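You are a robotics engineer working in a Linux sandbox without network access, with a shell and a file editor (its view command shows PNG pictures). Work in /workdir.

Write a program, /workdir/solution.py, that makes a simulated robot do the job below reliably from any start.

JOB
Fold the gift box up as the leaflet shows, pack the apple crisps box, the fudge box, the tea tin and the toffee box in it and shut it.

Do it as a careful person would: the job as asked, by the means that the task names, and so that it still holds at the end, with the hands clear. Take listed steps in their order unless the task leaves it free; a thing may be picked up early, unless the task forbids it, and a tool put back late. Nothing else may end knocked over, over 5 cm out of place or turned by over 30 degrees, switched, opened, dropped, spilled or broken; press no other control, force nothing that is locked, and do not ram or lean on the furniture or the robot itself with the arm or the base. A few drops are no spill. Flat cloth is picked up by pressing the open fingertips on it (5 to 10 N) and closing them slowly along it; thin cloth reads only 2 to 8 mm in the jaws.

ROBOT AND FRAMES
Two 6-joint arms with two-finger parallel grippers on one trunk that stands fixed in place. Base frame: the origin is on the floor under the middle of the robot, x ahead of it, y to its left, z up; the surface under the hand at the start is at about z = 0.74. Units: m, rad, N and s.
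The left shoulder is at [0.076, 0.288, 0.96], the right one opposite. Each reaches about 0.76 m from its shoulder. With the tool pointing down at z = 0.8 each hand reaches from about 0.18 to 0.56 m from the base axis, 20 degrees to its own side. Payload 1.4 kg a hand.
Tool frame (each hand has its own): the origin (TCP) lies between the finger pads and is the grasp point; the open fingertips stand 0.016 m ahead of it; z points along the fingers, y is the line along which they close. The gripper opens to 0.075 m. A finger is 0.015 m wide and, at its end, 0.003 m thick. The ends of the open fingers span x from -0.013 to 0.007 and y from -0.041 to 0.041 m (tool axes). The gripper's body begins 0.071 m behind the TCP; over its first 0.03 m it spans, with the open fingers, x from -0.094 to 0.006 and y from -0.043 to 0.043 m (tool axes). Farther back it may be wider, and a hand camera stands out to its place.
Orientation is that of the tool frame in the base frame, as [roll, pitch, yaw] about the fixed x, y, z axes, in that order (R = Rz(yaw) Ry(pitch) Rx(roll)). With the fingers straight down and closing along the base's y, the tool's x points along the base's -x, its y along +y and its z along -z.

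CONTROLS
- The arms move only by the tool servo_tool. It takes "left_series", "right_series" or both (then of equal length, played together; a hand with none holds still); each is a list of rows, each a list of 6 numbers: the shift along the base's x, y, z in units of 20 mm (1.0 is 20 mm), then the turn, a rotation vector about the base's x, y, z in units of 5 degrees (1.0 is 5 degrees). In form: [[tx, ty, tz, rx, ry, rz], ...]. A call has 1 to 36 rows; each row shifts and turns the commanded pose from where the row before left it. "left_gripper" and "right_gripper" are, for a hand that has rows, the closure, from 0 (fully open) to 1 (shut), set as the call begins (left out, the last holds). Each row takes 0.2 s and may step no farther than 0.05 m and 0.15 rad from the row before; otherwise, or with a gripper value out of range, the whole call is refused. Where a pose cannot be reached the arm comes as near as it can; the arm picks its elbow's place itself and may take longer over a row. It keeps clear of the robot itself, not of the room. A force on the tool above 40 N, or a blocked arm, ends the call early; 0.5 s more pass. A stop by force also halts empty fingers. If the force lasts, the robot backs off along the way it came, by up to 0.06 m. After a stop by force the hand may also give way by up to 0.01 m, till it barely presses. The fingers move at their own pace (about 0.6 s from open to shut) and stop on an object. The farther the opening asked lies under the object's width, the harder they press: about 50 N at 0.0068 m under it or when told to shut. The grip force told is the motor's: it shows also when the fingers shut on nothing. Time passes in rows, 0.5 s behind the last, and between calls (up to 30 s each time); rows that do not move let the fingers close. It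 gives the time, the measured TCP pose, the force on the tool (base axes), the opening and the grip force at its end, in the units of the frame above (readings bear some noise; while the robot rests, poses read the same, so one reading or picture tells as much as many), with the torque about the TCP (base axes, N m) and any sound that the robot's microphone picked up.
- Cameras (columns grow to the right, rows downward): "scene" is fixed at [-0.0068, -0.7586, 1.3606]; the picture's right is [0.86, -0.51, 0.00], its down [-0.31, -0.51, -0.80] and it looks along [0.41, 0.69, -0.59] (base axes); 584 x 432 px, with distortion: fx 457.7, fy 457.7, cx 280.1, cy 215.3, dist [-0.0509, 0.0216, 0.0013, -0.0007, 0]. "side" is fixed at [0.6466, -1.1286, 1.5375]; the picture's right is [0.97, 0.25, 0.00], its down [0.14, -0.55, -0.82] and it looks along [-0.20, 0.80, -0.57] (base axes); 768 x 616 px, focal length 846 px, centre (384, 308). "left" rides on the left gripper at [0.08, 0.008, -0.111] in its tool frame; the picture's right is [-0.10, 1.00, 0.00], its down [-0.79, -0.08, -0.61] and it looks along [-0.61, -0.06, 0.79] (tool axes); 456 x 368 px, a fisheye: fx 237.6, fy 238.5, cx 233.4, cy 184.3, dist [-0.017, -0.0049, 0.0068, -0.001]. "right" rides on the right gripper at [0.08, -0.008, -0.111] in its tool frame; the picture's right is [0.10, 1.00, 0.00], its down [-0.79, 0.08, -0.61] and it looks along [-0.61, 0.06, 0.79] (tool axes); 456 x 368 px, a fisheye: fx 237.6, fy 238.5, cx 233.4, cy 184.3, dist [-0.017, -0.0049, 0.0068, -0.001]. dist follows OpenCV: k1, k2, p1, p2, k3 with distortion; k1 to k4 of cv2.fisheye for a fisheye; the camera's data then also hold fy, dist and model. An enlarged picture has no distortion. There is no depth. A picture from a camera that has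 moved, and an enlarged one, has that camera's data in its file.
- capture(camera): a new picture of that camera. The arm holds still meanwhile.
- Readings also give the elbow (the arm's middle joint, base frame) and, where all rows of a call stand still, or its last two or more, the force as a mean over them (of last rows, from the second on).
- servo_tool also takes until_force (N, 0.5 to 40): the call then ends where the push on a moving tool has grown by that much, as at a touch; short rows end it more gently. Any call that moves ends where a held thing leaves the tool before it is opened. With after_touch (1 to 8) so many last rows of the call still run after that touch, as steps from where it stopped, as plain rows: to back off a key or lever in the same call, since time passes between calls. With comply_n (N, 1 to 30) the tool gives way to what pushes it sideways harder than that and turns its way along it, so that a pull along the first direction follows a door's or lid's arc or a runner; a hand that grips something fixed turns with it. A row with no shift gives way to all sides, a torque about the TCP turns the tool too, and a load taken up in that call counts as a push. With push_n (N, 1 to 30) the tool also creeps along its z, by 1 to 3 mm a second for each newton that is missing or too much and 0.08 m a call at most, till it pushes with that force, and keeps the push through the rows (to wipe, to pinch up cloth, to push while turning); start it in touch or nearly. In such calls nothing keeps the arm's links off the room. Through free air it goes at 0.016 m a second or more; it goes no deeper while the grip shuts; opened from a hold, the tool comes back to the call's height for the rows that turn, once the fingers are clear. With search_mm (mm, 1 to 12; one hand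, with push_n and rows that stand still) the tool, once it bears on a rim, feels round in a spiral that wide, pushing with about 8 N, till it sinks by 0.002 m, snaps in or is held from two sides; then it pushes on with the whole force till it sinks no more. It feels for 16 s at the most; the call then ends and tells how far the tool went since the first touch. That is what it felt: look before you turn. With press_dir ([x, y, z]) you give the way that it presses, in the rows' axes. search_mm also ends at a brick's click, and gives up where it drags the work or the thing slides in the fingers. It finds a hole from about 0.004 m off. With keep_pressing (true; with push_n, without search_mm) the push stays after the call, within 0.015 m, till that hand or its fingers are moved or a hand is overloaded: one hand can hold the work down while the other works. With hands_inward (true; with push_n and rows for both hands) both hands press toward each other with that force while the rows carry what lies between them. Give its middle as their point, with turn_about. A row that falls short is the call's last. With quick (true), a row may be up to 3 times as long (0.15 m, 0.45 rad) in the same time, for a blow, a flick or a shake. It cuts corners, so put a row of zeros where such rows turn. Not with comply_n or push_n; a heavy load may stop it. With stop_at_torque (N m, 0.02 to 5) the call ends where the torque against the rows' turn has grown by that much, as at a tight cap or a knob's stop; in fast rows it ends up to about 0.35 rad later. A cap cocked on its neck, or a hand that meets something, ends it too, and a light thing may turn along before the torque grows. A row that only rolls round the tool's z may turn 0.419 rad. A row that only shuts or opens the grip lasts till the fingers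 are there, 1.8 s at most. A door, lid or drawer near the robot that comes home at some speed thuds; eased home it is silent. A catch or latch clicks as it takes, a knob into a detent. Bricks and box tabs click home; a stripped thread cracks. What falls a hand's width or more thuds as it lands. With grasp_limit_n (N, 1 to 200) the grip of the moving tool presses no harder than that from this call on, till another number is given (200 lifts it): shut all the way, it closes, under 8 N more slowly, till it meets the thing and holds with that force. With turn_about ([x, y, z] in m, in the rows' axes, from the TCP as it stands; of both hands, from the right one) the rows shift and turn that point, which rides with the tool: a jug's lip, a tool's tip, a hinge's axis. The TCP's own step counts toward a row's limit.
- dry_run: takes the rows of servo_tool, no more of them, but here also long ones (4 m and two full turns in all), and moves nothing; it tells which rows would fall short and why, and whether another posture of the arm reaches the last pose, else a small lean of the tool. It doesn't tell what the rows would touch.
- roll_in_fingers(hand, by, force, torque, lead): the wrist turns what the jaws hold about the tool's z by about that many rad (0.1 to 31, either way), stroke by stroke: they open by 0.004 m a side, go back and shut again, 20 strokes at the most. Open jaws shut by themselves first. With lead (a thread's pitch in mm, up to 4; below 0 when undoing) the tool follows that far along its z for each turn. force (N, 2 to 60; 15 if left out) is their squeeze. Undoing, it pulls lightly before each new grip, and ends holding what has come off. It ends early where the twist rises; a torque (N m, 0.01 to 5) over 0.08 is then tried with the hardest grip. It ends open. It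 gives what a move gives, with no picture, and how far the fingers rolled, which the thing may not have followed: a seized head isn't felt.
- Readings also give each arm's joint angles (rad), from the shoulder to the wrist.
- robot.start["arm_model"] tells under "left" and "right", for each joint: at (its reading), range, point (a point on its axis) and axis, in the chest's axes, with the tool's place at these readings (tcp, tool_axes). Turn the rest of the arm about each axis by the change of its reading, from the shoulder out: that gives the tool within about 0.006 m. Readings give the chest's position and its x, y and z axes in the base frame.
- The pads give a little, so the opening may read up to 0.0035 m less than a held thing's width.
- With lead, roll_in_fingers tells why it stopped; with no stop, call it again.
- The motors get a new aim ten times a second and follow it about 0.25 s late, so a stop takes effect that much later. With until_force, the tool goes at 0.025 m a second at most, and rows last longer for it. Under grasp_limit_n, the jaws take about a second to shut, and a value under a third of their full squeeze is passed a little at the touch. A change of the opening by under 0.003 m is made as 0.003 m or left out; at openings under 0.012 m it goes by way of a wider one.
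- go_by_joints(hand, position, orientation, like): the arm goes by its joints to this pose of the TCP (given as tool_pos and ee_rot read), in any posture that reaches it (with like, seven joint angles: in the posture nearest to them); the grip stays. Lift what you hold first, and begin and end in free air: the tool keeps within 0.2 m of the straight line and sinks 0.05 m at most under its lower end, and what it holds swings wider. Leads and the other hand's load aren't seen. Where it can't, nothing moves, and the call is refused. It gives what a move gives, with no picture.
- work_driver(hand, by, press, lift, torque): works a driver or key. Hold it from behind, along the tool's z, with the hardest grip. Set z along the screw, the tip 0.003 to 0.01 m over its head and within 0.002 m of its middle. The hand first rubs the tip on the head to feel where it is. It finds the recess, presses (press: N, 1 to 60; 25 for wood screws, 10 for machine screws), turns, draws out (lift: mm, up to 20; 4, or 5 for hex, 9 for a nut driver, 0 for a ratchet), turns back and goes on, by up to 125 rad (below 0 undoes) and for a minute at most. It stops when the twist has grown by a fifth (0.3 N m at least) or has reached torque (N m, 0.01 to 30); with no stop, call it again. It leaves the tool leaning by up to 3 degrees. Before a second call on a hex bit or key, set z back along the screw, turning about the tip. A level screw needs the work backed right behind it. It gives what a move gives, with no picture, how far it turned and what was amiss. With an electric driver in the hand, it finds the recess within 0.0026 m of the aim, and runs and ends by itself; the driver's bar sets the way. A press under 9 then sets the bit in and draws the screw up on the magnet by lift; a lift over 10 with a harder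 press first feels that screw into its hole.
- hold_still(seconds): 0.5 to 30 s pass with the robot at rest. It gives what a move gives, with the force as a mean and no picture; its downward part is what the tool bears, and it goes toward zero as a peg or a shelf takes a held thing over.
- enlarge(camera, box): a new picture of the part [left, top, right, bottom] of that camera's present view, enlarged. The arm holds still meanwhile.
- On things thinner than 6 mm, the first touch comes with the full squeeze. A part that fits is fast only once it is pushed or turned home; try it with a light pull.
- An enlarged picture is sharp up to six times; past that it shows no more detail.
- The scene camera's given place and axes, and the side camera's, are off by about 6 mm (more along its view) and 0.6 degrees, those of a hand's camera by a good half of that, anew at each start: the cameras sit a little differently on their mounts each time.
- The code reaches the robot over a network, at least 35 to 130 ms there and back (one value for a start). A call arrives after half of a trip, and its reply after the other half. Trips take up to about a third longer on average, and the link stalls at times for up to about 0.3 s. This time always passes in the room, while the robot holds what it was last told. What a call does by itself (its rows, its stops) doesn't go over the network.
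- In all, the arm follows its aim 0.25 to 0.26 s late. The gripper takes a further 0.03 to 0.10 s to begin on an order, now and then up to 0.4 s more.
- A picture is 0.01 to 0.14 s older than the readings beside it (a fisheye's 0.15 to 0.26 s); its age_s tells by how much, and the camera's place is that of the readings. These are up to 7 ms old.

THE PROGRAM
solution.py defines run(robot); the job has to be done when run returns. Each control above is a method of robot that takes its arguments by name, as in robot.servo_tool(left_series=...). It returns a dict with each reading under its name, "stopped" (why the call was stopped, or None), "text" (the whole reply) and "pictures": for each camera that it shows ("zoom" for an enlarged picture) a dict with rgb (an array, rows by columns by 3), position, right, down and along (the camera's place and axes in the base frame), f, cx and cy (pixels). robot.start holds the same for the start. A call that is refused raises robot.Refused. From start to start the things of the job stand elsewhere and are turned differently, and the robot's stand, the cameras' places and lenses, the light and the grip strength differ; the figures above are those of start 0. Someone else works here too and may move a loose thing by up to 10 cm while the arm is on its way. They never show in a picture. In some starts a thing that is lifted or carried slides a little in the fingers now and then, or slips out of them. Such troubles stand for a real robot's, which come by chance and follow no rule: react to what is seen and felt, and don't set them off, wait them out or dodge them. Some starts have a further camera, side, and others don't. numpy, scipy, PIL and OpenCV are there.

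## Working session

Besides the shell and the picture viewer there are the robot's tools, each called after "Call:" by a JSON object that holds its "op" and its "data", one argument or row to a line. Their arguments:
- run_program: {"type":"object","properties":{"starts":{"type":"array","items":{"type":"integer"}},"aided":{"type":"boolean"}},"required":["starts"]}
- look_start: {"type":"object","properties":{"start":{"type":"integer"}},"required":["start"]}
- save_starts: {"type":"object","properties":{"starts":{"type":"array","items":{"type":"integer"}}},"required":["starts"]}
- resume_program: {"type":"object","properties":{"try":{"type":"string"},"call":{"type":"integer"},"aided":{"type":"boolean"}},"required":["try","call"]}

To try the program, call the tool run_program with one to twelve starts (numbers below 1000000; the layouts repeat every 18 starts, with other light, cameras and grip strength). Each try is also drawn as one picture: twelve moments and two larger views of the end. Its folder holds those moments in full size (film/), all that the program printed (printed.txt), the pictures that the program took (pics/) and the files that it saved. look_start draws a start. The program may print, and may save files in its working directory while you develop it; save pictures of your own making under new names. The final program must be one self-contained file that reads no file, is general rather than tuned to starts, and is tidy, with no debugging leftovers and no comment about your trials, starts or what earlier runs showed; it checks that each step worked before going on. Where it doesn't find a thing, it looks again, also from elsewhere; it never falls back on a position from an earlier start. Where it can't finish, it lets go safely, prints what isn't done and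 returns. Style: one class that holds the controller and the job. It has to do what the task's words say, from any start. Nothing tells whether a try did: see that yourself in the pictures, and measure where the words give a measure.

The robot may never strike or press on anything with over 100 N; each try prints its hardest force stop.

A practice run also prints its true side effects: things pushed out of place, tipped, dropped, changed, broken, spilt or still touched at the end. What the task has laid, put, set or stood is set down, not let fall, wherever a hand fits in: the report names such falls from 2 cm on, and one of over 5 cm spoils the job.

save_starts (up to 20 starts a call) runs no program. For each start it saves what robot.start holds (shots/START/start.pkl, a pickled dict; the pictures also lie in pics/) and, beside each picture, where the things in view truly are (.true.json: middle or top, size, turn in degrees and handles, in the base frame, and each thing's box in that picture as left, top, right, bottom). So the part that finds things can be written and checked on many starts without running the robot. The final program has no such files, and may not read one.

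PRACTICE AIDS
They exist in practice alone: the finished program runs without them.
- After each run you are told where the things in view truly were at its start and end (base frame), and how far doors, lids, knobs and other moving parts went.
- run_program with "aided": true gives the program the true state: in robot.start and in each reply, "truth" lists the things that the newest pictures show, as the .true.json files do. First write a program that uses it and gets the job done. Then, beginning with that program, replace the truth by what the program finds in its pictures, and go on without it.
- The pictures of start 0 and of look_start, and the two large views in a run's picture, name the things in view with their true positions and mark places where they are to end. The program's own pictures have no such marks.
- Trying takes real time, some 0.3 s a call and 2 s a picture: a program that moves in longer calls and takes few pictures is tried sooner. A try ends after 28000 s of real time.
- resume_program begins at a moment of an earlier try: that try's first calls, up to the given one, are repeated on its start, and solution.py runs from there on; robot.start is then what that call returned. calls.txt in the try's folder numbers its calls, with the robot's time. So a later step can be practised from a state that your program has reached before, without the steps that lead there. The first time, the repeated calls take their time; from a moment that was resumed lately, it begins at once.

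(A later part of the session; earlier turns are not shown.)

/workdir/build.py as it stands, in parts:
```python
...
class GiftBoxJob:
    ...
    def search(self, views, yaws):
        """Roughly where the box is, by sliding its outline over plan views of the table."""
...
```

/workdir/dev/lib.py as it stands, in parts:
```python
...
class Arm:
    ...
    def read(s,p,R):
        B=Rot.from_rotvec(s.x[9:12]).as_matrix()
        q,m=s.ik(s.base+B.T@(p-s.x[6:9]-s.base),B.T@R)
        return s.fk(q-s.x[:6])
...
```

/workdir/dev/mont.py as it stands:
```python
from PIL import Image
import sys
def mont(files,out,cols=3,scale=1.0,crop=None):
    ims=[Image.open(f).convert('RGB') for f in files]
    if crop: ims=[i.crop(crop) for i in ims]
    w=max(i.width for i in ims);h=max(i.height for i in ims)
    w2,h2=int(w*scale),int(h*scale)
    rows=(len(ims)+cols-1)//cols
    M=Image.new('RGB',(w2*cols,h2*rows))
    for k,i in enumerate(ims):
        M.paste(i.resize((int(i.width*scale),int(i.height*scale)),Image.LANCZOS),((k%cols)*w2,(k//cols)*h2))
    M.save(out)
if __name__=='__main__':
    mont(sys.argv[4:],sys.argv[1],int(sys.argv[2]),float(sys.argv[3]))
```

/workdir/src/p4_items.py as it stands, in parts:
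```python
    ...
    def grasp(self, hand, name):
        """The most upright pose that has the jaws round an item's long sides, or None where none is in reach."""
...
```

```bash
cd /workdir; for s in 2 17; do echo "#### $s"; sed -n '/== prepare_sides/,$p' runs/099_start$s/printed.txt | cut -c1-170 | head -60; done
```

```text
#### 2
== prepare_sides  call 390  t=719
  [393] fit r n 175 414 -4 0.3 moved -2 -3 -0.4  | err 0.3 0.1 -0.6 bw=92 lbe=89 lfe=91 low=42 lwt=42 rfe=91 rwt=40
  [399] clamped: lbe=89 lfe=91 low=42 lwt=42 rbe=92 rfe=92 row=42 rwt=40 | err 0 0 -0.6 tilt 0 gaps 2.3 2.6
  [409] walls upright: lfe=89 lwt=42 rbe=90 rfe=90 row=42 rwt=40 | err -2 0 -1.6 tilt 0 gaps 22.0 2.3
  [412] fit l n 286 411 -7 -0.4 moved -2 -3 -0.7 outer+1=38(0) | err 0.7 3.4 -0.9 bw=92 fw=92 rbe=90 rfe=89 row=42 rwt=40
  [416] funnel: lbe=90 lfe=89 low=76 lwt=53 rbe=90 rfe=89 row=42 rwt=40 | err 1 3 -0.9 tilt 0 gaps 58.0 2.3
  [420] outer up: lbe=90 lfe=89 liw=8 llw=-4 low=82 lwt=69 rbe=90 rfe=89 row=42 rwt=40 | err 2 3 -0.9 tilt 0 gaps 42.0 2.3
  [425] rolled: lbe=90 lfe=90 liw=87 low=88 lwt=65 rbe=89 rfe=89 row=42 rwt=40 | err 3 3 -1.9 tilt 0 gaps 29.9 2.3
  [427] squeezed: lbe=90 lfe=90 liw=106 low=90 lwt=66 rbe=89 rfe=89 row=42 rwt=40 | err 3 3 -1.9 tilt 0 gaps 15.9 2.3
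    at l tip [ 26.6 101.1  27.5] F [ 0.1 -1.5  0.5] gap 15.9
6.3
  [431] squeezed: lbe=90 lfe=90 liw=111 low=90 lwt=69 rbe=89 rfe=89 row=42 rwt=40 | err 2 3 -0.9 tilt 0 gaps 9.0 2.3
    at l tip [ 23.3 102.8  26.7] F [-1.6  1.5  1.3] gap 9.0
10.3
  [433] pressed 6: lbe=90 lfe=90 liw=111 low=90 lwt=69 rbe=89 rfe=89 row=42 rwt=40 | err 2 3 -0.9 tilt 0 gaps 9.3 2.3
    at l tip [-41.7 102.8  74.9] F [-6.   2.2 12. ] gap 9.3
  [435] pressed 11: lbe=90 lfe=90 liw=111 low=90 lwt=69 rbe=89 rfe=89 row=42 rwt=40 | err 2 3 -0.9 tilt 0 gaps 9.3 2.3
    at l tip [-42.1 102.7  70.5] F [-5.2  2.2 13.2] gap 9.3
  [437] pressed 16: lbe=90 lfe=90 liw=111 low=90 lwt=69 rbe=89 rfe=89 row=42 rwt=40 | err 2 3 -0.9 tilt 0 gaps 9.6 2.3
    at l tip [-42.6 102.2  67.1] F [-3.5  1.3 18.1] gap 9.6
  [439] pressed 16: lbe=90 lfe=90 liw=106 low=90 lwt=70 rbe=89 rfe=89 row=42 rwt=40 | err 2 3 -0.9 tilt 0 gaps 14.2 2.3
    at l tip [-42.4 101.3  67.2] F [-3.  -0.3 17.4] gap 14.2
  [441] pressed 21: lbe=90 lfe=90 liw=106 low=90 lwt=70 rbe=89 rfe=89 row=42 rwt=40 | err 2 3 -0.9 tilt 0 gaps 13.6 2.3
    at l tip [-43.7 102.4  65.8] F [-3.5 -0.1 21.8] gap 13.6
  [443] pressed 26: lbe=90 lfe=90 liw=106 low=90 lwt=70 rbe=89 rfe=89 row=42 rwt=40 | err 2 3 -0.9 tilt 0 gaps 14.2 2.3
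    at l tip [-42.9 102.3  65.3] F [-3.5  1.1 26.4] gap 14.2
  [445] squeezed: lbe=90 lfe=90 liw=107 low=90 lwt=70 rbe=89 rfe=89 row=42 rwt=40 | err 0 4 -0.9 tilt 0 gaps 12.8 2.3
    at l tip [ 21.5 103.   20.5] F [ 0.4 -0.1 -1. ] gap 12.8
0.6
  [449] squeezed: lbe=90 lfe=90 liw=111 low=90 lwt=69 rbe=89 rfe=89 row=42 rwt=40 | err -1 6 0.1 tilt 0 gaps 9.0 2.3
    at l tip [ 19.3 106.1  22.3] F [-1.3  2.   0.5] gap 9.0
10.7
  [451] pressed 6: lbe=90 lfe=90 liw=111 low=90 lwt=69 rbe=89 rfe=89 row=42 rwt=40 | err 0 6 -0.9 tilt 0 gaps 9.3 2.3
    at l tip [-44.  105.4  71.5] F [-5.   3.2 11.4] gap 9.3
  [453] pressed 11: lbe=90 lfe=90 liw=111 low=90 lwt=69 rbe=89 rfe=89 row=42 rwt=40 | err 0 6 -0.9 tilt 0 gaps 9.3 2.3
    at l tip [-44.9 104.7  68.1] F [-5.6  2.3 15.4] gap 9.3
  [455] pressed 16: lbe=90 lfe=90 liw=111 low=90 lwt=69 rbe=89 rfe=89 row=42 rwt=40 | err 0 6 -0.9 tilt 0 gaps 9.3 2.3
    at l tip [-45.5 104.5  66.9] F [-3.9  0.8 20.3] gap 9.3
  [457] pressed 16: lbe=90 lfe=90 liw=107 low=90 lwt=70 rbe=89 rfe=89 row=42 rwt=40 | err 0 6 -0.9 tilt 0 gaps 13.6 2.3
    at l tip [-45.2 103.7  66.8] F [-4.5  0.8 20. ] gap 13.6
  [459] pressed 21: lbe=90 lfe=90 liw=107 low=90 lwt=70 rbe=89 rfe=89 row=42 rwt=40 | err 0 6 -0.9 tilt 0 gaps 13.9 2.3
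    at l tip [-46.3 103.5  65.9] F [-3.9  2.2 24.3] gap 13.9
  [461] pressed 26: lbe=90 lfe=90 liw=107 low=90 lwt=70 rbe=89 rfe=88 row=42 rwt=40 | err 0 6 -0.9 tilt 0 gaps 13.9 2.3
    at l tip [-45.9 104.5  63.7] F [-3.9  1.5 27.9] gap 13.9
  [463] squeezed: lbe=90 lfe=90 liw=107 low=90 lwt=70 rbe=89 rfe=89 row=42 rwt=40 | err 0 6 -0.9 tilt 0 gaps 12.8 2.3
    at l tip [ 16.2 104.3  16.6] F [ 0.3 -1.3 -2.2] gap 12.8
1.4
  [467] squeezed: lbe=90 lfe=90 liw=111 low=90 lwt=69 rbe=89 rfe=88 row=42 rwt=40 | err -1 8 -0.9 tilt 0 gaps 9.0 2.3
    at l tip [ 17.3 107.3  19.8] F [-0.8  2.6 -0.3] gap 9.0
11.5
  [469] pressed 6: lbe=90 lfe=90 liw=111 low=90 lwt=69 rbe=89 rfe=88 row=42 rwt=40 | err 0 7 -0.9 tilt 0 gaps 9.3 2.3
    at l tip [-45.4 106.1  69.1] F [-4.7  2.3 10.4] gap 9.3
  [471] pressed 11: lbe=90 lfe=90 liw=111 low=90 lwt=69 rbe=89 rfe=88 row=42 rwt=40 | err 0 7 -0.9 tilt 0 gaps 9.3 2.3
    at l tip [-46.5 105.2  68. ] F [-1.8  0.8 17.6] gap 9.3
  [473] pressed 16: lbe=90 lfe=90 liw=111 low=90 lwt=69 rbe=89 rfe=88 row=42 rwt=40 | err 0 7 -0.9 tilt 0 gaps 9.3 2.3
    at l tip [-47.4 104.9  66.9] F [-2.1 -0.3 23.6] gap 9.3
  [475] pressed 16: lbe=90 lfe=90 liw=107 low=90 lwt=70 rbe=89 rfe=88 row=42 rwt=40 | err 0 7 -0.9 tilt 0 gaps 13.6 2.3
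    at l tip [-46.1 104.6  66.9] F [-4.5  1.7 22. ] gap 13.6
  [477] pressed 21: lbe=90 lfe=90 liw=107 low=90 lwt=70 rbe=88 rfe=88 row=42 rwt=40 | err 0 7 -0.9 tilt 0 gaps 13.6 2.3
    at l tip [-47.2 105.   65.8] F [-3.9  1.9 24. ] gap 13.6
#### 17
== prepare_sides  call 371  t=656
  [374] fit r n 172 413 0 1.5 moved -0 -4 0.1  | err -1.1 0.1 -0.3 bw=92 lbe=89 lfe=90 low=42 lwt=42 rfe=90
  [380] clamped: lbe=89 lfe=90 low=42 lwt=42 rbe=91 rfe=91 row=42 rwt=42 | err -1 0 -0.3 tilt 0 gaps 2.2 2.5
  [390] walls upright: lfe=89 lwt=42 rbe=90 rfe=90 row=42 rwt=42 | err -2 1 -0.3 tilt 0 gaps 22.1 2.2
  [393] fit l n 280 412 -2 1.8 moved -0 -2 0.2 outer+1=38(0) | err -1.6 3.2 -0.6 bw=92 fw=92 rbe=90 rfe=90 row=42 rwt=42
  [397] funnel: lbe=90 lfe=89 low=79 lwt=51 rbe=90 rfe=90 row=42 rwt=42 | err -2 3 -0.6 tilt 0 gaps 57.8 2.2
  [401] outer up: lbe=90 lfe=89 liw=8 low=84 lwt=69 rbe=90 rfe=90 row=42 rwt=42 | err -1 2 -1.6 tilt 0 gaps 41.7 2.4
  [406] rolled: lbe=90 lfe=90 liw=80 low=88 lwt=74 rbe=90 rfe=90 row=42 rwt=42 | err 0 2 -1.6 tilt 0 gaps 30.9 2.4
  [408] squeezed: lbe=90 lfe=90 liw=98 low=89 lwt=74 rbe=90 rfe=90 row=42 rwt=42 | err 0 2 -1.6 tilt 0 gaps 16.5 2.4
    at l tip [ 20.5 100.2  23.5] F [-0.2 -1.8  0.3] gap 16.5
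8.2
  [412] squeezed: lbe=90 lfe=90 liw=111 low=90 lwt=69 rbe=90 rfe=90 row=42 rwt=42 | err 0 2 -1.6 tilt 0 gaps 9.3 2.4
    at l tip [ 19.9 102.6  24.6] F [-1.5  1.9  1.7] gap 9.3
8.2
  [414] pressed 6: lbe=90 lfe=90 liw=111 low=90 lwt=69 rbe=90 rfe=90 row=42 rwt=42 | err 0 2 -1.6 tilt 0 gaps 9.3 2.4
    at l tip [-45.6 102.7  72.4] F [-6.1  2.2 11.9] gap 9.3
  [416] pressed 11: lbe=90 lfe=90 liw=111 low=90 lwt=69 rbe=90 rfe=90 row=42 rwt=42 | err 0 2 -1.6 tilt 0 gaps 9.5 2.4
    at l tip [-45.9 102.7  68.8] F [-4.   2.3 18.1] gap 9.5
  [418] pressed 16: lbe=90 lfe=90 liw=111 low=90 lwt=69 rbe=90 rfe=89 row=42 rwt=42 | err 0 2 -1.6 tilt 0 gaps 9.5 2.4
    at l tip [-46.5 102.8  68.4] F [-2.9  3.1 20.6] gap 9.5
  [420] pressed 16: lbe=90 lfe=90 liw=100 low=89 lwt=73 rbe=90 rfe=89 row=42 rwt=42 | err 0 2 -1.6 tilt 0 gaps 16.1 2.4
    at l tip [-46.  100.6  67.9] F [-3.4  1.7 21.5] gap 16.1
  [422] pressed 21: lbe=90 lfe=90 liw=100 low=89 lwt=73 rbe=90 rfe=89 row=42 rwt=42 | err 0 2 -1.6 tilt 0 gaps 16.1 2.4
    at l tip [-46.9 101.3  66.7] F [-5.3  3.4 25.1] gap 16.1
  [424] pressed 26: lbe=90 lfe=90 liw=102 low=90 lwt=72 rbe=90 rfe=89 row=42 rwt=42 | err 0 2 -1.6 tilt 0 gaps 16.5 2.2
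    at l tip [-41.  100.2  64.4] F [-5.4  0.8 26.1] gap 16.5
  [426] squeezed: lbe=90 lfe=90 liw=102 low=90 lwt=72 rbe=90 rfe=90 row=42 rwt=42 | err -3 4 -0.6 tilt 0 gaps 15.0 2.2
    at l tip [ 15.7 101.7  16.2] F [ 1.4  0.3 -1.4] gap 15.0
6.2
  [430] squeezed: lbe=90 lfe=90 liw=111 low=90 lwt=69 rbe=90 rfe=90 row=42 rwt=42 | err -5 7 0.4 tilt 0 gaps 9.2 2.2
    at l tip [ 15.5 107.3  19.4] F [-0.8  1.1  0.6] gap 9.2
10.3
  [432] pressed 6: lbe=90 lfe=90 liw=111 low=90 lwt=69 rbe=90 rfe=89 row=42 rwt=42 | err -4 7 -0.6 tilt 0 gaps 9.2 2.2
    at l tip [-48.4 107.   69.8] F [-3.9  2.8 13.2] gap 9.2
  [434] pressed 11: lbe=90 lfe=90 liw=111 low=90 lwt=69 rbe=89 rfe=89 row=42 rwt=42 | err -4 7 -0.6 tilt 0 gaps 9.2 2.2
    at l tip [-49.3 106.   69.1] F [-1.6  4.6 19.8] gap 9.2
  [436] pressed 16: lbe=90 lfe=90 liw=110 low=90 lwt=70 rbe=89 rfe=89 row=42 rwt=42 | err -4 7 -0.6 tilt 0 gaps 9.2 2.2
    at l tip [-49.8 106.3  68.2] F [-3.1  2.8 25.4] gap 9.2
  [438] pressed 16: lbe=90 lfe=90 liw=106 low=90 lwt=70 rbe=89 rfe=89 row=42 rwt=42 | err -4 7 -0.6 tilt 0 gaps 13.9 2.2
    at l tip [-48.7 105.9  68. ] F [-4.3  3.7 22.7] gap 13.9
  [440] pressed 21: lbe=90 lfe=90 liw=106 low=90 lwt=70 rbe=89 rfe=89 row=42 rwt=42 | err -4 7 -0.6 tilt 0 gaps 14.3 2.2
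    at l tip [-49.2 106.2  66.4] F [-8.2  5.9 26.5] gap 14.3
  [442] pressed 26: lbe=90 lfe=90 liw=107 low=90 lwt=70 rbe=89 rfe=89 row=42 rwt=42 | err -4 7 -0.6 tilt 0 gaps 14.3 2.2
    at l tip [-47.  105.4  64.4] F [-3.3  1.9 27.3] gap 14.3
  [444] squeezed: lbe=90 lfe=90 liw=107 low=90 lwt=70 rbe=89 rfe=89 row=42 rwt=42 | err -4 7 -0.6 tilt 0 gaps 13.0 2.2
    at l tip [ 15.9 105.4  18. ] F [-0.1  1.7 -2.4] gap 13.0
1.5
  [448] squeezed: lbe=90 lfe=90 liw=111 low=90 lwt=69 rbe=89 rfe=89 row=42 rwt=42 | err -5 8 -0.6 tilt 0 gaps 9.2 2.2
    at l tip [ 15.5 108.5  19.9] F [-2.3  3.   0.5] gap 9.2
10.6
  [450] pressed 6: lbe=90 lfe=90 liw=111 low=90 lwt=69 rbe=89 rfe=89 row=42 rwt=42 | err -4 8 -0.6 tilt 0 gaps 9.5 2.2
    at l tip [-47.4 106.   69.6] F [-6.5  4.2 14.3] gap 9.5
  [452] pressed 11: lbe=90 lfe=90 liw=111 low=90 lwt=69 rbe=89 rfe=89 row=42 rwt=42 | err -4 8 -0.6 tilt 0 gaps 9.3 2.2
    at l tip [-48.3 106.1  69. ] F [-1.6  1.4 19.4] gap 9.3
  [454] pressed 16: lbe=90 lfe=90 liw=110 low=90 lwt=70 rbe=89 rfe=89 row=42 rwt=42 | err -4 8 -0.6 tilt 0 gaps 9.3 2.2
    at l tip [-48.7 106.2  68. ] F [-0.9  0.  24.3] gap 9.3
  [456] pressed 16: lbe=90 lfe=90 liw=107 low=90 lwt=70 rbe=89 rfe=89 row=42 rwt=42 | err -4 8 -0.6 tilt 0 gaps 13.7 2.2
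    at l tip [-48.5 105.   68.1] F [-3.2  1.9 21.1] gap 13.7
  [458] pressed 21: lbe=90 lfe=90 liw=107 low=90 lwt=70 rbe=89 rfe=89 row=42 rwt=42 | err -4 8 -0.6 tilt 0 gaps 14.1 2.2
    at l tip [-48.7 106.6  66.2] F [-6.1  3.2 26.6] gap 14.1
```

```bash
cd /workdir; for s in 1 4 6 10 12 16; do echo "#### $s"; sed -n '/== prepare_sides/,/== roll_sides/p' runs/099_start$s/printed.txt | python3 -c "
import sys,re
L=sys.stdin.read().split('\n')
out=[]
for i,l in enumerate(L):
    m=re.match(r'\s+\[(\d+)\] (squeezed|pressed \d+|latched \d+): (.*)\|',l)
    if '!!' in l: out.append('!!'+l[5:70])
    if m:
        t=L[i+1]; h=re.search(r'at (\w) tip \[(.*?)\] F \[(.*?)\] gap (\S+)',t)
        if h:
            s=h.group(1); a=dict(re.findall(r'(\w+)=(-?\d+)',m.group(3)))
            out.append('%s:%s%s(%s/%s z%s F%s g%s)'%(m.group(1),s,m.group(2)[0]+m.group(2)[8:],a.get(s+'wt'),a.get(s+'iw'),h.group(2).split()[2],h.group(3).split()[2],h.group(4)))
        else: out.append(m.group(2)+'\n')
print(' '.join(out)[:2600])
"; done; grep -h "force" runs/099_start{2,6,10,12}/printed.txt | cut -c1-200
```

```text
#### 1
414:ls(74/99 z27.3 F0.1 g15.5) 418:ls(69/111 z28. F1.6 g9.0) 420:lp6(69/111 z75.2 F11.4 g9.1) 422:lp11(69/111 z70.6 F12.5 g9.1) 424:lp16(69/111 z68.4 F17.2 g9.2) 426:lp16(73/100 z68. F16.9 g15.3) 428:lp21(73/100 z66.9 F22.9 g15.3) 430:lp26(71/104 z66.3 F23.9 g14.6) !!call 431 servo_tool stopped in row 6 (left hand): the held thing  433:ls(70/107 z16.4 F-1.3 g12.7) 437:ls(67/113 z19.2 F0.8 g8.8) 439:lp6(67/113 z69.4 F11.8 g8.8) 441:lp11(67/113 z69.1 F18.9 g9.0) 443:lp16(68/112 z68.2 F26.3 g9.0) 445:lp16(70/107 z68.1 F24.4 g13.2) 447:lp21(70/107 z66.2 F27.2 g13.2) 449:lp26(70/107 z63.5 F28.6 g13.6) 451:ls(70/107 z16.3 F-1.6 g13.2) 455:ls(68/112 z18.8 F0.4 g8.8) 457:lp6(68/112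 z70.1 F12.4 g8.8) 459:lp11(68/112 z68.6 F19.6 g9.0) 461:lp16(69/111 z68.3 F25.5 g9.0) 463:lp16(70/107 z68.1 F23.6 g13.2) 465:lp21(70/107 z65.8 F27.4 g13.2) 467:lp26(70/107 z64.1 F30.1 g13.9) latched 0
 489:ls(60/113 z24.9 F0. g15.4) 493:ls(62/117 z25. F0.9 g9.0) 495:lp6(63/117 z72.9 F10.5 g9.0) 497:lp11(65/115 z69.2 F14.5 g9.0) 499:lp16(66/113 z68.4 F19.9 g9.0) 501:lp16(70/106 z67.9 F20.4 g13.2) 503:lp21(70/106 z67. F22.7 g12.9) 505:lp26(70/107 z63. F29.2 g13.4) 507:ls(69/107 z17.5 F-1.4 g13.0) 511:ls(67/113 z19.8 F-0.2 g9.0) 513:lp6(67/113 z69.7 F10.8 g9.1) 515:lp11(68/112 z69. F18.2 g9.1) 517:lp16(69/111 z68.3 F22.9 g9.1) 519:lp16(70/107 z68.1 F21.6 g13.9) 521:lp21(70/107 z67.3 F26. g13.2) 523:lp26(70/107 z63.7 F30.2 g13.4) 525:ls(69/107 z16.6 F-2. g12.9) 529:ls(68/112 z18.9 F1.4 g9.0) 531:lp6(68/112 z69.5 F14.4 g9.2) 533:lp11(69/111 z68.8 F20.5 g9.1) 535:lp16(70/110 z68. F25.1 g9.1) 537:lp16(70/109 z68.2 F23.8 g13.3) 539:lp21(70/109 z66.5 F27.1 g13.3) 541:lp26(70/109 z63.6 F30.6 g13.6) latched 0
 563:ls(58/115 z22.5 F-1. g15.8) 567:ls(61/119 z23.4 F-1.2 g8.8) 569:lp6(61/118 z72.1 F10.9 g9.0) 571:lp11(63/116 z69.2 F15.8 g9.0) 573:lp16(68/112 z68.3 F22.5 g9.0) 575:lp16(73/100 z67.8 F24.1 g15.3) 577:lp21(73/100 z66.6 F26.6 g15.1) 579:lp26(70/107 z63.5 F25.8 g13.6) !!call 580 servo_tool stopped in row 4 (left hand): the held thing  582:ls(69/108 z17.8 F-2.3 g12.6) 586:ls(68/112 z22.3 F0.3 g9.0) 588:lp6(68/112 z71. F9.2 g9.0) 590:lp11(68/112 z69.2 F15.8 g9.1) 592:lp16(69/111 z68.3 F23.8 g9.0) 594:lp16(72/101 z67.9 F22.1 g14.8) 596:lp21(72/101 z66.2 F25.5 g15.0) 598:lp26(71/104 z63.5 F26.3 g14.8) !!call 599 servo_tool stopped in row 10 (left hand): the held thing 601:ls(68/109 z18.9 F-1.8 g12.9) 605:ls(67/113 z20.6 F0.6 g8.7) 607:lp6(67/113 z70. F11.1 g8.7) 609:lp11(67/113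 z69.2 F17.5 g8.7) 611:lp16(68/112 z68.6 F24.1 g8.7) 613:lp16(70/107 z68.1 F21.7 g12.7) 615:lp21(70/107 z67.6 F23.6 g
#### 4
458:ls(76/95 z26.8 F0.6 g16.5) 462:ls(69/111 z28.2 F2.6 g9.0) 464:lp6(70/110 z76. F12.3 g9.0) 466:lp11(70/110 z72.8 F15.2 g9.0) 468:lp16(72/108 z68.3 F15.9 g9.2) 470:lp16(80/99 z67.6 F16.1 g13.2) latched 2
 496:rs(97/64 z32.1 F1.9 g20.7) 498:rs(85/80 z34.4 F3.2 g17.4) 500:rs(71/101 z34.3 F2. g12.9) 504:rs(71/102 z32.9 F2.4 g13.4) 506:rp6(71/102 z80. F11.9 g13.4) 508:rp11(71/102 z76.1 F13.7 g13.7) 510:rp16(71/102 z72.9 F15.8 g13.7) 512:rp16(71/102 z72.6 F14.3 g13.7) 514:rp21(70/104 z72.3 F14.7 g13.7) !!call 515 servo_tool stopped in row 4 (right hand): the held thing 517:rp26(90/89 z63.7 F23.9 g12.9) latched 2

#### 6
438:ls(78/92 z27.7 F1.5 g17.1) 442:ls(69/111 z29.2 F1.6 g9.2) 444:lp6(69/111 z77.2 F12.4 g9.2) 446:lp11(70/110 z74.1 F16.5 g9.4) 448:lp16(71/109 z69.5 F16.1 g9.4) 450:lp16(80/100 z67.6 F15.7 g13.3) latched 2
 476:rs(91/73 z27.7 F1.9 g21.2) 478:rs(77/91 z29.9 F3.4 g16.7) 482:rs(74/106 z28.5 F1.8 g9.0) 484:rp6(74/106 z77.1 F14.1 g9.0) 486:rp11(74/106 z74.7 F17.8 g9.0) 488:rp16(75/105 z73.1 F21.1 g9.2) !!call 489 servo_tool stopped in row 2 (right hand): the force on t 491:rp16(93/87 z70.8 F-0.3 g13.1) latched 2

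#### 10
449:ls(63/108 z29.5 F0.1 g15.9) 453:ls(67/113 z30.1 F2.2 g9.3) 455:lp6(67/113 z75.6 F7.9 g9.3) 457:lp11(67/113 z72.3 F11.2 g9.3) 459:lp16(68/112 z68.6 F14.2 g9.3) 461:lp16(70/106 z68.3 F14.4 g12.6) 463:lp21(70/106 z67.1 F19.3 g12.6) 465:lp26(70/107 z66. F22. g13.5) 467:ls(70/107 z22.4 F-1.2 g13.5) 471:ls(69/111 z25.2 F0.9 g9.0) 473:lp6(69/111 z75.3 F10.7 g9.0) 475:lp11(69/111 z72.9 F16.3 g9.0) 477:lp16(69/111 z71.3 F17.6 g9.0) 479:lp16(69/108 z68.5 F16.4 g13.5) 481:lp21(70/108 z67.8 F20.9 g13.5) 483:lp26(70/108 z67.2 F26.1 g13.5) 485:ls(70/108 z22.9 F-0.4 g13.2) 489:ls(69/111 z24.9 F0.6 g9.0) 491:lp6(69/111 z74.2 F10.2 g9.0) 493:lp11(69/111 z70.2 F12.1 g9.3) 495:lp16(69/111 z68.4 F16.3 g9.3) 497:lp16(70/106 z68.5 F16.8 g13.5) 499:lp21(70/106 z67.5 F22.4 g13.5) 501:lp26(70/107 z66.9 F25.6 g12.9) latched 0
 523:ls(59/113 z26.2 F0. g15.6) 527:ls(64/116 z28.1 F1.9 g9.0) 529:lp6(64/116 z73.6 F8. g9.3) 531:lp11(65/115 z69.4 F10.8 g9.3) 533:lp16(66/114 z68.9 F14.6 g9.3) 535:lp16(70/106 z68.6 F13. g13.2) 537:lp21(70/106 z67.4 F20.2 g13.5) 539:lp26(70/107 z67. F24.2 g12.9) 541:ls(70/107 z23.8 F-1.1 g12.9) 545:ls(68/112 z25.6 F0.5 g8.7) 547:lp6(68/112 z75.2 F12.9 g9.0) 549:lp11(68/112 z73.7 F15.8 g9.0) 551:lp16(68/112 z71.6 F20.3 g9.0) !!call 552 servo_tool stopped in row 2 (left hand): the force on th 554:lp16(69/107 z70.9 F0.8 g12.9) 556:lp21(70/107 z66.8 F26.9 g13.2) 558:lp26(70/107 z63.5 F28.6 g13.8) !!call 559 servo_tool stopped in row 6 (left hand): the held thing  561:ls(70/107 z16.7 F-1.1 g13.2) 565:ls(68/112 z19.5 F0.3 g9.0) 567:lp6(68/112 z70.8 F10.4 g9.0) 569:lp11(68/112 z69.2 F16.6 g9.0) 571:lp16(68/112 z68.2 F22.8 g9.0) 573:lp16(70/107 z68.1 F21.2 g13.2) 575:lp21(70/107 z67.6 F25.6 g13.2) 577:lp26(70/108 z64.1 F26.8 g12.3) latched 0
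 !!call 594 servo_tool stopped in row 3 (left hand): the held thing  600:ls(62/111 z24.2 F0.7 g15.6) 604:ls(65/115 z25.4 F0.9 g9.0) 606:lp6(65/115 z74.4 F11.6 g8.7) 608:lp11(65/115 z72.8 F17.5 g8.7) 610:lp16(65/115 z71. F19.8 g8.7) !!call 611 servo_tool stopped in row 1 (left hand): the force on th 613:lp16(67/110 z70.9 F-0.1 g12.9) 615:lp21(70/107 z67.3 F25.9 g12.9) 617:lp26(70/107 z63.5 F27.7 g13.5) !!call 618 servo_tool stopped in row 5 (left hand): the held thing  620:ls(70/107 z16.9 F-3.4 g12.9) 624:ls(69/111 z19.4 F1. g9.0) 626:lp6(68/112 z70.2 F11.5 g9.0) 628:lp11(68/112 z69. F16.7 g9.0) 630:lp16(68/112 z68.5 F22.6 g9.0) 632:lp16(70/107 z68.2 F21.6 g13.2) 634:lp21(70/106 z67.6 F26.1 g13.2) 636:lp26(70/107 z63.7 F28.4 g13.8) 638:ls(70/107 z16.2 F-1.4 g13.2) 642:ls(69/111 z19.5 F0.4 g9.0) 644:lp6(69/112 z70.8 F10.7 g9
#### 12
417:ls(76/94 z28.6 F0.3 g16.6) 419:ls(75/97 z30.5 F2. g14.8) 423:ls(69/111 z28.9 F0.9 g8.9) 425:lp6(69/111 z76.4 F13. g8.9) 427:lp11(69/111 z73.6 F17.5 g9.0) 429:lp16(69/111 z71.5 F21.5 g9.0) !!call 430 servo_tool stopped in row 2 (left hand): the force on th 432:lp16(69/107 z71.9 F1.4 g13.1) 434:lp21(70/107 z66.8 F27. g13.4) 436:lp26(70/107 z62.5 F28. g13.4) !!call 437 servo_tool stopped in row 8 (left hand): the held thing  439:ls(70/107 z18.6 F-0.5 g13.0) 443:ls(68/112 z20.7 F0.9 g9.1) 445:lp6(69/111 z70.1 F12.5 g9.2) 447:lp11(74/106 z68.7 F18.3 g9.4) 449:lp16(80/100 z66.8 F26. g9.4) latched 2
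 475:rs(97/65 z26.1 F0.6 g23.3) 477:rs(80/87 z28.8 F3.5 g18.1) 481:rs(70/110 z25.9 F1.1 g9.0) 483:rp6(78/102 z74.7 F11.8 g9.4) 485:rp11(80/100 z70.3 F13.1 g9.4) latched 2

#### 16
416:ls(82/86 z26.1 F0.5 g18.7) 420:ls(70/111 z27.1 F1.5 g9.0) 422:lp6(70/110 z75. F11.8 g9.0) 424:lp11(70/110 z72.8 F15.7 g9.0) 426:lp16(70/110 z70.1 F18.2 g9.0) 428:lp16(91/89 z65.9 F18. g13.0) latched 2
 454:rs(98/64 z26.9 F0. g23.2) 456:rs(80/87 z29.8 F2.2 g18.0) 460:rs(80/100 z27.7 F1.2 g9.2) latched 2

  !! call 512 servo_tool stopped in row 2 (left hand): the force on the tool passed its limit at 58 N (the readings are from after the stop); the commanded pose is now the measured one []
  !! call 489 servo_tool stopped in row 2 (right hand): the force on the tool passed its limit at 40 N (the readings are from after the stop); the commanded pose is now the measured one []
  !! call 552 servo_tool stopped in row 2 (left hand): the force on the tool passed its limit at 58 N (the readings are from after the stop); the commanded pose is now the measured one []
  !! call 611 servo_tool stopped in row 1 (left hand): the force on the tool passed its limit at 50 N (the readings are from after the stop); the commanded pose is now the measured one []
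  !! call 688 servo_tool stopped in row 1 (left hand): the force on the tool passed its limit at 54 N (the readings are from after the stop); the commanded pose is now the measured one []
  !! call 430 servo_tool stopped in row 2 (left hand): the force on the tool passed its limit at 72 N (the readings are from after the stop); the commanded pose is now the measured one []
```

```bash
cd /workdir
python3 dev/mont.py /tmp/m1.png 3 0.62 runs/099_start1/peek_{852,857,864}.jpg runs/099_start10/peek_{938,943,950}.jpg runs/099_start4/peek_640.jpg runs/099_start11/peek_{304,326}.jpg; sed -n '/^    def neighbours/,$p' src/p4_items.py; sed -n '/^    def latch_side/,/^    def close_side/p' bak/src092/p6_sides.py
```

```text
    def neighbours(self, name):
        return [place[:2] for other, place in self.items.items() if other != name]

    def fits(self, hand, name, pose):
        """Whether the arm reaches a pose at an item, with the hand's body clear of the table and the other items."""
        hull = pose[0] + HULL[HULL[:, 2] < 0] @ pose[1].T
        floor = np.where(cdist(hull[:, :2], self.neighbours(name)).min(axis=1) < 85, 40, 10)
        return (hull[:, 2] > floor).all() and self.room(hand, pose).min() > 0

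    def grasp(self, hand, name):
        """The most upright pose that has the jaws round an item's long sides, or None where none is in reach."""
        x, y, heading = self.items[name]
        inward = np.degrees(np.arctan2(y - SHOULDER[hand][1], x)) - 30 * SIDE[hand]
        options = itertools.product((0, 180), (0, -15, 15), range(-48, 49, 8), (0, -8, 8))
        costs = {(flip + twist, back, left): abs(back) / 45 + (twist / 20) ** 2 + (left / 12) ** 2
                 + 0.05 * (1 - cos(heading + flip - inward)) for flip, twist, back, left in options}
        for (twist, back, left), cost in sorted(costs.items(), key=lambda option: option[1]):
            tip = np.array([x, y, max(6, ITEMS[name][0][2] - 16 - 9 * min(cost, 1))])
            pose = tip, turn(Z, heading + twist) @ tilt(0, back, left)
            if cost < 1.05 and self.fits(hand, name, pose):
                return pose
        return None

    def touch(self, hand, name):
        """The most upright pose in reach that has the fingertips on an item's top."""
        place = self.items[name][:2]
        away = unit(place - SHOULDER[hand][:2])
        for nearer, lean in itertools.product((0, 8, 14), range(20, 59, 2)):
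            pose = (np.r_[place - away * nearer, ITEMS[name][0][2]],
                    turn(Z, np.degrees(np.arctan2(away[1], away[0]))) @ tilt(-90 * SIDE[hand], -lean))
            if self.fits(hand, name, pose):
                return pose
        raise RuntimeError('the %s is out of reach' % name)

    def space(self, name, places):
        """How clear of the blank and of the other items this item would be at these places."""
        rim = self.placed(self.frames(self.box, self.folds), RIM_HALF, RIM)[:, :2]
        return min(cdist(places, rim).min() + 30, cdist(places, self.neighbours(name)).min(), 105)

    def drag(self, hand, name):
        """Draw an item that lies too far off toward the robot, with the fingertips on its top."""
        pose, place = self.touch(hand, name), self.items[name][:2]
        home = unit((SHOULDER[hand] - pose[0]) * [1, 1, 0])
        paths = [np.outer(np.linspace(0, 110, 12), turn(Z, angle) @ home) for angle in (0, 15, -15, 30, -30, 45, -45)]
        path = max(paths, key=lambda path: self.space(name, place + path[2:, :2])
                   - max(0, abs(place[1] + path[-1, 1]) - 480))
        self.move(hand, [shifted(pose, Z * 15)] * 3, 0, squeeze=200)
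        self.move(hand, [self.loaded(hand, shifted(pose, shift), self.axes().T @ (unit(path[-1]) - Z * 3))
                         for shift in (path[0], path[0], *path, path[-1])], step=10)
        self.move(hand, [shifted(pose, path[-1] + Z * lift) for lift in (0, 40)])
        self.items[name] = self.items[name] + path[-1]

    def pick(self, hand, name):
        """Close in on an item by sight, grip it and lift it. Returns the hand's pose in the item's frame."""
        near = False
        for _ in range(16):
            expected = self.items[name]
            pose = self.grasp(hand, name) or self.touch(hand, name)
            self.approach(hand, backed(pose, 45 if near else 120), FULL_GAP, height=45)
            misfit = self.sight(name, [self.look(hand)])
            if not near and misfit > 0.14:
                self.scout(name)
            if not (near and misfit < 0.08 and np.linalg.norm((self.items[name] - expected)[:2]) < 15):
                near = misfit < 0.1
                continue
            near, pose = False, self.grasp(hand, name)
            if not pose:
                self.drag(hand, name)
                continue
            self.move(hand, [backed(pose, 35)] * 2)
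            self.settle(hand, pose)
            while self.gap(hand) - self.grip(hand, 0, rows=7, squeeze=ITEM_SQUEEZE) > 3:
                pass
            if self.holds(hand, name) and self.sight(name, [self.look(hand)]) < 0.14:
                tip, tool = self.pose(hand)
                heading = turn(Z, self.items[name][2])
                offset = heading.T @ (tip - np.r_[self.items[name][:2], 0])
                if abs(offset[0]) < 16 and offset[2] < pose[0][2] + 10:
                    self.travel(hand, backed(pose, -45 / pose[1][2, 2]))
                    return offset * [1, 0, 1], heading.T @ tool
            self.grip(hand, FULL_GAP)
            self.move(hand, [backed(pose, 60)])
        raise RuntimeError('the %s could not be picked up' % name)

    def holds(self, hand, name):
        return -5 < self.gap(hand) - ITEMS[name][0][1] < 13

    def park(self, name):
        """Set an item down at the side, clear of the folding and easy to take again."""
        for _ in range(4):
            hand = self.hand_for(name)
            pose = self.grasp(hand, name)
            if abs(self.items[name][1]) > 420 and pose and pose[1][2, 2] < -cos(10):
                return
            offset, tool = self.pick(hand, name)
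            options = []
            for x in np.arange(max(300, self.first_place[0] - 60), 521, 15):
                for y, heading in itertools.product((445, 475), (-55, -30, 0, 125, 150, 180)):
                    place = np.array([x, y * SIDE[hand], heading * SIDE[hand]])
                    pose = np.r_[place[:2], 0] + turn(Z, place[2]) @ offset, turn(Z, place[2]) @ tool
                    space, strain = self.space(name, [place[:2]]), max(0, -self.room(hand, pose).min())
                    options.append((x / 50 + y / 100 - space + 300 * strain + cos(2 * heading), place, pose))
            _, place, pose = min(options, key=lambda option: option[0])
            self.travel(hand, shifted(pose, Z * 45))
            if self.holds(hand, name):
                self.move(hand, [shifted(pose, Z * 10), shifted(pose, -Z), shifted(pose, -Z)])
                self.grip(hand, FULL_GAP)
                self.items[name] = place
            self.travel(hand, backed(self.aim(hand), 110), gap=FULL_GAP)
            if self.sight(name, [self.look(hand)]) > 0.1:
                self.scout(name)
        self.require(abs(self.items[name][1]) > 400, 'the %s could not be set aside' % name)

    def clear_table(self):
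        for hand in SIDE:
            names = [name for name in ITEMS if self.hand_for(name) == hand]
            for name in sorted(names, key=lambda name: np.linalg.norm(self.items[name][:2] - SHOULDER[hand][:2])):
                self.park(name)
            self.rest(hand)
    def latch_side(self, hand):
        """Hold the rolled wall lightly shut and press its ridge down with the palm. Returns whether the tabs clicked."""
        point, tool = np.array([22, 99.7 * SIDE[hand], 26]), tilt(0, -47)
        palm, astride = point + tool @ PALM_EDGE, self.at(point, tool)
        self.move(hand, [self.at(point - Y * SIDE[hand] * inward, tool) for inward in (10, 8, 6, 4, 2, 0, 0, 0)],
                  0, squeeze=6)
        heard = self.heard
        for attempt in range(4):
            #D self.peek('squeezed'); self.tell('at', hand); print(self.reply[hand + '_grip_force'])
            if 'click' not in heard and (attempt or self.gap(hand) > 10.5):
                for gap, squeeze, rows in ((0, 25, 4), (14, 25, 2), (0, 6 - attempt / 2, 7)):
                    self.move(hand, [astride] * rows, gap, squeeze=squeeze)
                    heard += self.heard
            for force, height in ((5, 69), (9, 68), (13, 67), (16, 66)):
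                if 'click' not in heard:
                    pose = self.press(hand, [*palm[:2], height], tilt(0, -47 - 0.6 * max(0, force - 10)),
                                      [1, 0, -force], PALM_EDGE)
                    self.move(hand, [pose] * 3)
                    heard += self.heard
            self.move(hand, [astride] * 3)
            if 'click' in heard:
                break
        self.grip(hand, 30, rows=2, squeeze=200)
        #D self.peek('latched %s' % heard.count('click'))
        return 'click' in heard

    def close_side(self, hand):
```

View /tmp/m1.png

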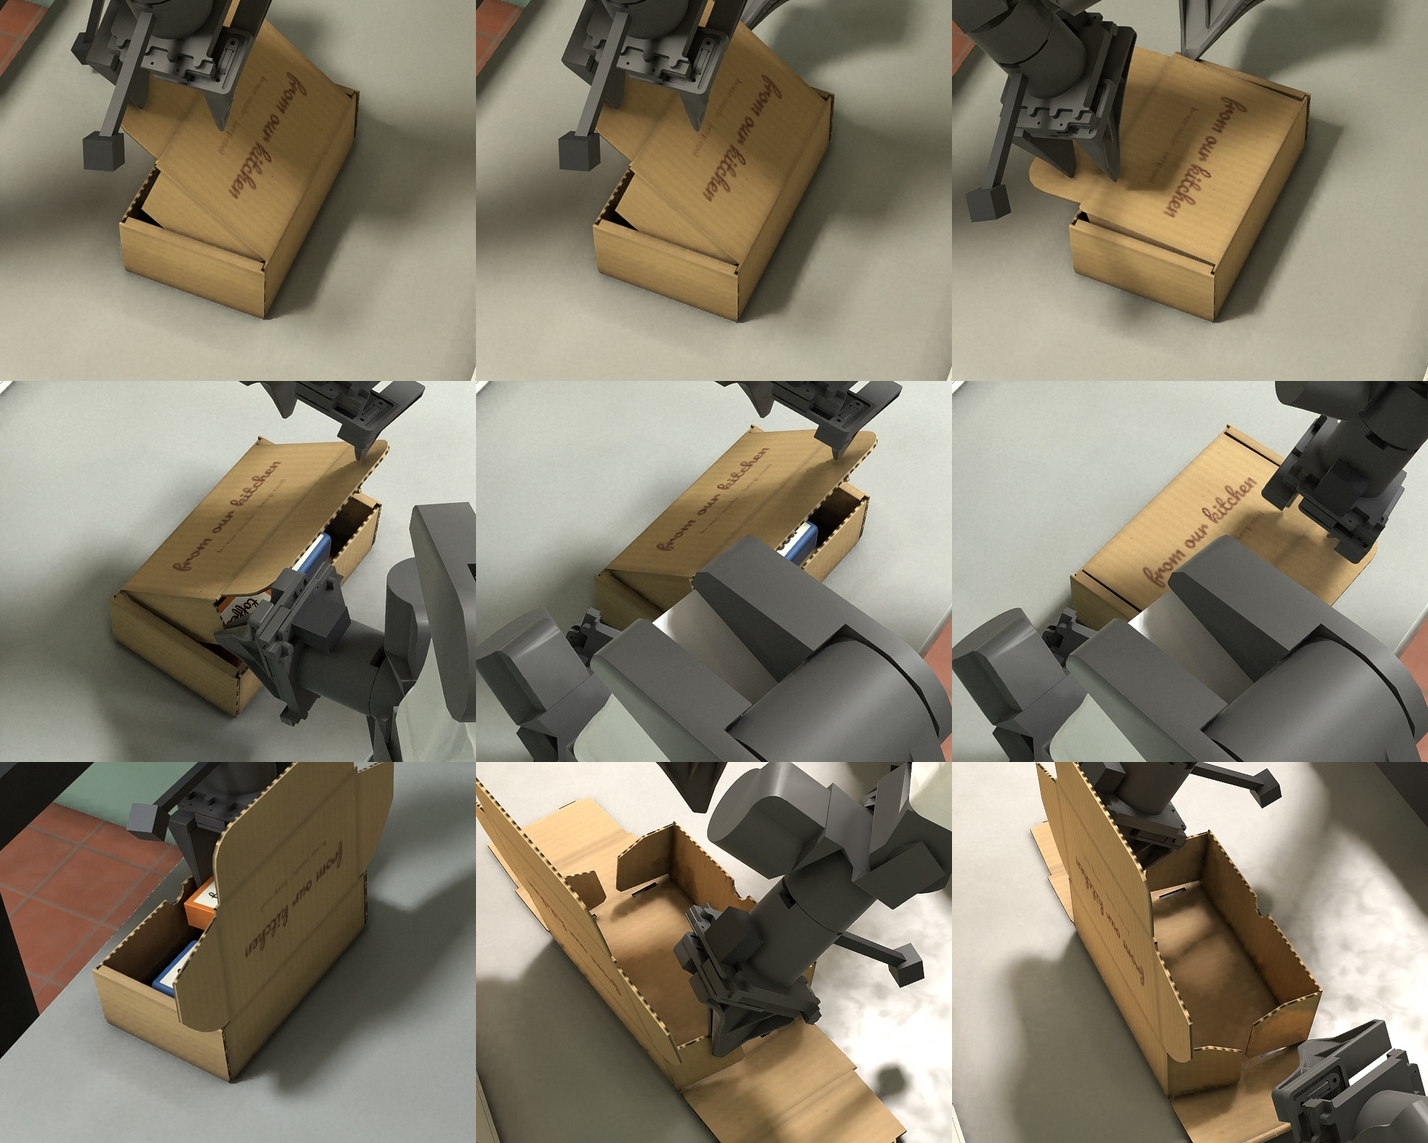

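```bash
cd /workdir; cat dev/rd3.py | head -30; echo; python3 dev/rd3.py 099_start4 632 640 right; python3 dev/rd3.py 099_start10 938 950 left; python3 dev/rd3.py 099_start1 852 864 left;  python3 dev/rd3.py 099_start6 658 670 left; python3 dev/rd3.py 099_start15 240 248 right; ls runs/099_start15/pics | tail -12; sed -n '1,/^    def neighbours/p' src/p4_items.py
```

```text
"""rd3.py run c0 c1 [hand]: measured poses in the true box frame (nearest truth)"""
import sys,pickle,glob; sys.path[:0]=['/workdir']
import numpy as np
from build import *
run,c0,c1=sys.argv[1],int(sys.argv[2]),int(sys.argv[3]); hands=sys.argv[4:] or SIDE
st=sorted(glob.glob(f'runs/{run}/state_*.pkl'))
if st: S=pickle.load(open(st[0],'rb'))
else:
    import re,base64; S=pickle.loads(base64.b64decode(eval(re.search(r'STATE = (b.*?)  #',open(f'runs/{run}/solution.py').read()).group(1))))
j=GiftBoxJob.__new__(GiftBoxJob); j.__dict__.update(S); a,e=S['gauge']
log=pickle.load(open(f'runs/{run}/log.pkl','rb')); T={}
for n,name,r in log:
    for t in (r.get('truth') or []) if name in('capture','enlarge') else []:
        if t['name']=='gift box':
            p=np.array([t['centre'][0]*1000,t['centre'][1]*1000,(t['yaw']+270)%360-180]); T[n]=np.r_[e[:2]+turn(Z,e[2]-a[2])[:2,:2]@(p-a)[:2],p[2]+e[2]-a[2]]
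for n,name,r in log:
    if c0<=n<=c1 and 'left_tool_pos' in r:
        j.reply=r; j.box=T[min(T,key=lambda k:abs(k-n-0.4))]
        for h in hands:
            z=-j.axes().T@j.pose(h)[1][:,2]
            print(n,h[0],'tip',j.tip(h).round(1),'palm',j.tip(h,PALM_EDGE).round(1),'lean %.0f %.0f'%(np.degrees(np.arctan2(z[0],np.hypot(z[1],z[2]))),np.degrees(np.arctan2(z[1],z[2]))),'F',np.round(j.axes().T@r[h+'_wrist_force']),'gap %.1f %.0fN'%(j.gap(h),r[h+'_grip_force']),'CLICK' if 'click' in r['text'] else '')

632 r tip [  99.  -435.     7.4] palm [  97.9 -436.9   90.6] lean 1 2 F [-0.  0.  1.] gap 39.5 7N 
633 r tip [  99.  -435.     7.4] palm [  97.9 -436.9   90.6] lean 1 2 F [ 1.  0. -0.] gap 39.5 7N 
635 r tip [  88.5 -439.6   41.5] palm [  87.7 -441.6  124.7] lean 2 2 F [ 1.  1. -1.] gap 39.5 8N 
636 r tip [ -41.6 -303.4   46.4] palm [ -47.8 -302.6  129.4] lean -4 5 F [ 1.  1. -2.] gap 39.5 7N 
637 r tip [-29.9  27.8  78. ] palm [-36.6  29.1 161. ] lean -5 5 F [-5. -7. -2.] gap 39.5 8N 
638 r tip [-29.7  28.9  71.2] palm [-36.6  30.  154.1] lean -5 5 F [-0.  0.  0.] gap 39.5 6N 
639 r tip [-28.5  30.   41.1] palm [-36.1  30.9 124. ] lean -5 5 F [ 1.  2. 13.] gap 39.5 7N 
939 l tip [-39.9  92.5  74.4] palm [-121.5   88.9   90.3] lean -75 -9 F [1. 0. 0.] gap 9.9 0N 
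940 l tip [-65.9 161.8  88.8] palm [-147.4  158.4  105.2] lean -74 -9 F [ 0. -1. -1.] gap 9.9 0N 
941 l tip [-68.7 157.   96.3] palm [-102.8  217.   142.7] lean -20 52 F [-1. -1.  1.] gap 0.0 39N 
942 l tip [-57.5 102.5  64.6] palm [-92.5 163.5 109.1] lean -21 54 F [-2.  4. 14.] gap 0.0 38N 
944 l tip [-57.5 102.5  64.6] palm [-92.5 163.5 109.1] lean -21 54 F [-2.  3. 16.] gap 0.0 38N 
945 l tip [-57.5 102.5  64.6] palm [-92.5 163.5 109.1] lean -21 54 F [-1.  4. 14.] gap 0.0 38N 
946 l tip [-57.5 102.5  64.6] palm [-92.5 163.5 109.1] lean -21 54 F [-0.  3. 15.] gap 0.0 38N 
947 l tip [-57.5 103.4  64.6] palm [-92.6 164.4 109.1] lean -21 54 F [-2.  3. 14.] gap 0.0 38N 
948 l tip [-57.5 103.4  64.6] palm [-92.6 164.4 109.1] lean -21 54 F [-2.  3. 15.] gap 0.0 38N 
949 l tip [-57.5 103.4  64.6] palm [-92.6 164.4 109.1] lean -21 54 F [-2.  3. 14.] gap 0.0 39N 
853 l tip [-35.2  93.2  80.8] palm [-117.3   90.8   94.5] lean -76 -7 F [ 0.  1. -0.] gap 9.9 0N 
854 l tip [-58.8 161.7  96.3] palm [-140.9  159.4  109.8] lean -76 -6 F [-1. -1.  2.] gap 9.9 0N 
855 l tip [-47.9 149.4 103.1] palm [-78.6 211.3 149.4] lean -18 53 F [-1.  0. -1.] gap 0.0 44N 
856 l tip [-45.4  94.   65.2] palm [-76.6 156.1 111. ] lean -18 54 F [-0.  1. 12.] gap 0.0 43N 
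858 l tip [-45.4  94.   65.2] palm [-76.6 156.1 111. ] lean -18 54 F [-0.  1. 12.] gap 0.0 44N 
859 l tip [-45.4  94.   65.2] palm [-76.6 156.1 111. ] lean -18 54 F [-1.  1. 13.] gap 0.0 44N 
860 l tip [-45.8  93.9  65. ] palm [-76.9 156.1 110.7] lean -18 54 F [-0.  0. 13.] gap 0.0 43N 
861 l tip [-46.2  94.   64.8] palm [-77.2 156.2 110.6] lean -18 54 F [-0.  0. 12.] gap 0.0 43N 
862 l tip [-46.6  93.9  64.7] palm [-77.5 156.1 110.5] lean -18 54 F [-1.  1. 12.] gap 0.0 44N 
863 l tip [-46.6  93.9  64.7] palm [-77.5 156.1 110.5] lean -18 54 F [-1.  1. 12.] gap 0.0 43N 
659 l tip [-36.5  92.2  81.6] palm [-118.5   89.8   95.7] lean -76 -6 F [ 1.  1. -1.] gap 10.1 0N 
660 l tip [-61.2 159.6  95.8] palm [-143.1  157.7  110.4] lean -76 -5 F [ 1. -2. -3.] gap 10.1 0N 
661 l tip [-54.5 143.5 104.1] palm [-86.7 205.4 149.5] lean -19 54 F [ 0. -0.  0.] gap 0.0 42N 
662 l tip [-52.5  89.1  62.5] palm [-84.3 150.7 108.5] lean -18 53 F [ 0.  1. 12.] gap 0.0 42N 
664 l tip [-52.8  89.2  62.2] palm [-84.5 150.8 108.3] lean -18 53 F [-0.  0. 10.] gap 0.0 41N 
665 l tip [-52.5  89.2  62.1] palm [-84.4 150.7 108.2] lean -18 53 F [ 1.  0. 10.] gap 0.0 41N 
666 l tip [-52.5  89.2  62. ] palm [-84.4 150.7 108.2] lean -18 53 F [ 1.  1. 10.] gap 0.0 41N 
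667 l tip [-53.5  89.2  61.9] palm [-85.4 150.7 108.1] lean -18 53 F [ 0.  1. 10.] gap 0.0 41N 
668 l tip [-53.5  89.2  61.9] palm [-85.4 150.7 108.1] lean -18 53 F [ 0.  0. 10.] gap 0.0 42N 
669 l tip [-51.6  86.9  67.6] palm [-83.5 149.6 112.1] lean -18 55 F [ 1.  0. -0.] gap 0.0 42N 
670 l tip [-51.9  88.1  61.3] palm [-84.2 149.2 107.7] lean -19 53 F [-0.  1. 12.] gap 0.0 41N 
241 r tip [ 174.6 -274.   123.9] palm [ 157.6 -277.4  205.3] lean -8 -2 F [-7. -1. -1.] gap 74.7 0N 
243 r tip [ 174.6 -273.9  124. ] palm [ 157.7 -277.3  205.4] lean -8 -2 F [-6. -1. -2.] gap 74.7 0N 
244 r tip [ -55.9 -395.9  189.4] palm [ -61.6 -396.8  272.4] lean 0 0 F [2. 1. 0.] gap 74.7 0N 
245 r tip [ 172.6 -274.7  123.9] palm [ 156.  -278.3  205.4] lean -7 -2 F [-6. -2. -2.] gap 74.7 0N 
246 r tip [ 172.7 -274.7  124. ] palm [ 156.1 -278.3  205.5] lean -7 -2 F [-6. -2. -2.] gap 74.7 0N 
248 r tip [ 172.8 -274.7  124.1] palm [ 156.1 -278.3  205.5] lean -8 -2 F [-6. -0. -1.] gap 74.7 0N 
270_scene.json
270_scene.png
275_right.json
275_right.png
277_scene.json
277_scene.png
282_right.json
282_right.png
284_scene.json
284_scene.png
287_zoom.json
287_zoom.png

    # ---------------------------------------------------------------- the items

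    def hand_for(self, name):
        place = np.r_[self.items[name][:2], 0]
        return 'left' if place[1] + self.local(place)[1] > 0 else 'right'

    def neighbours(self, name):
```

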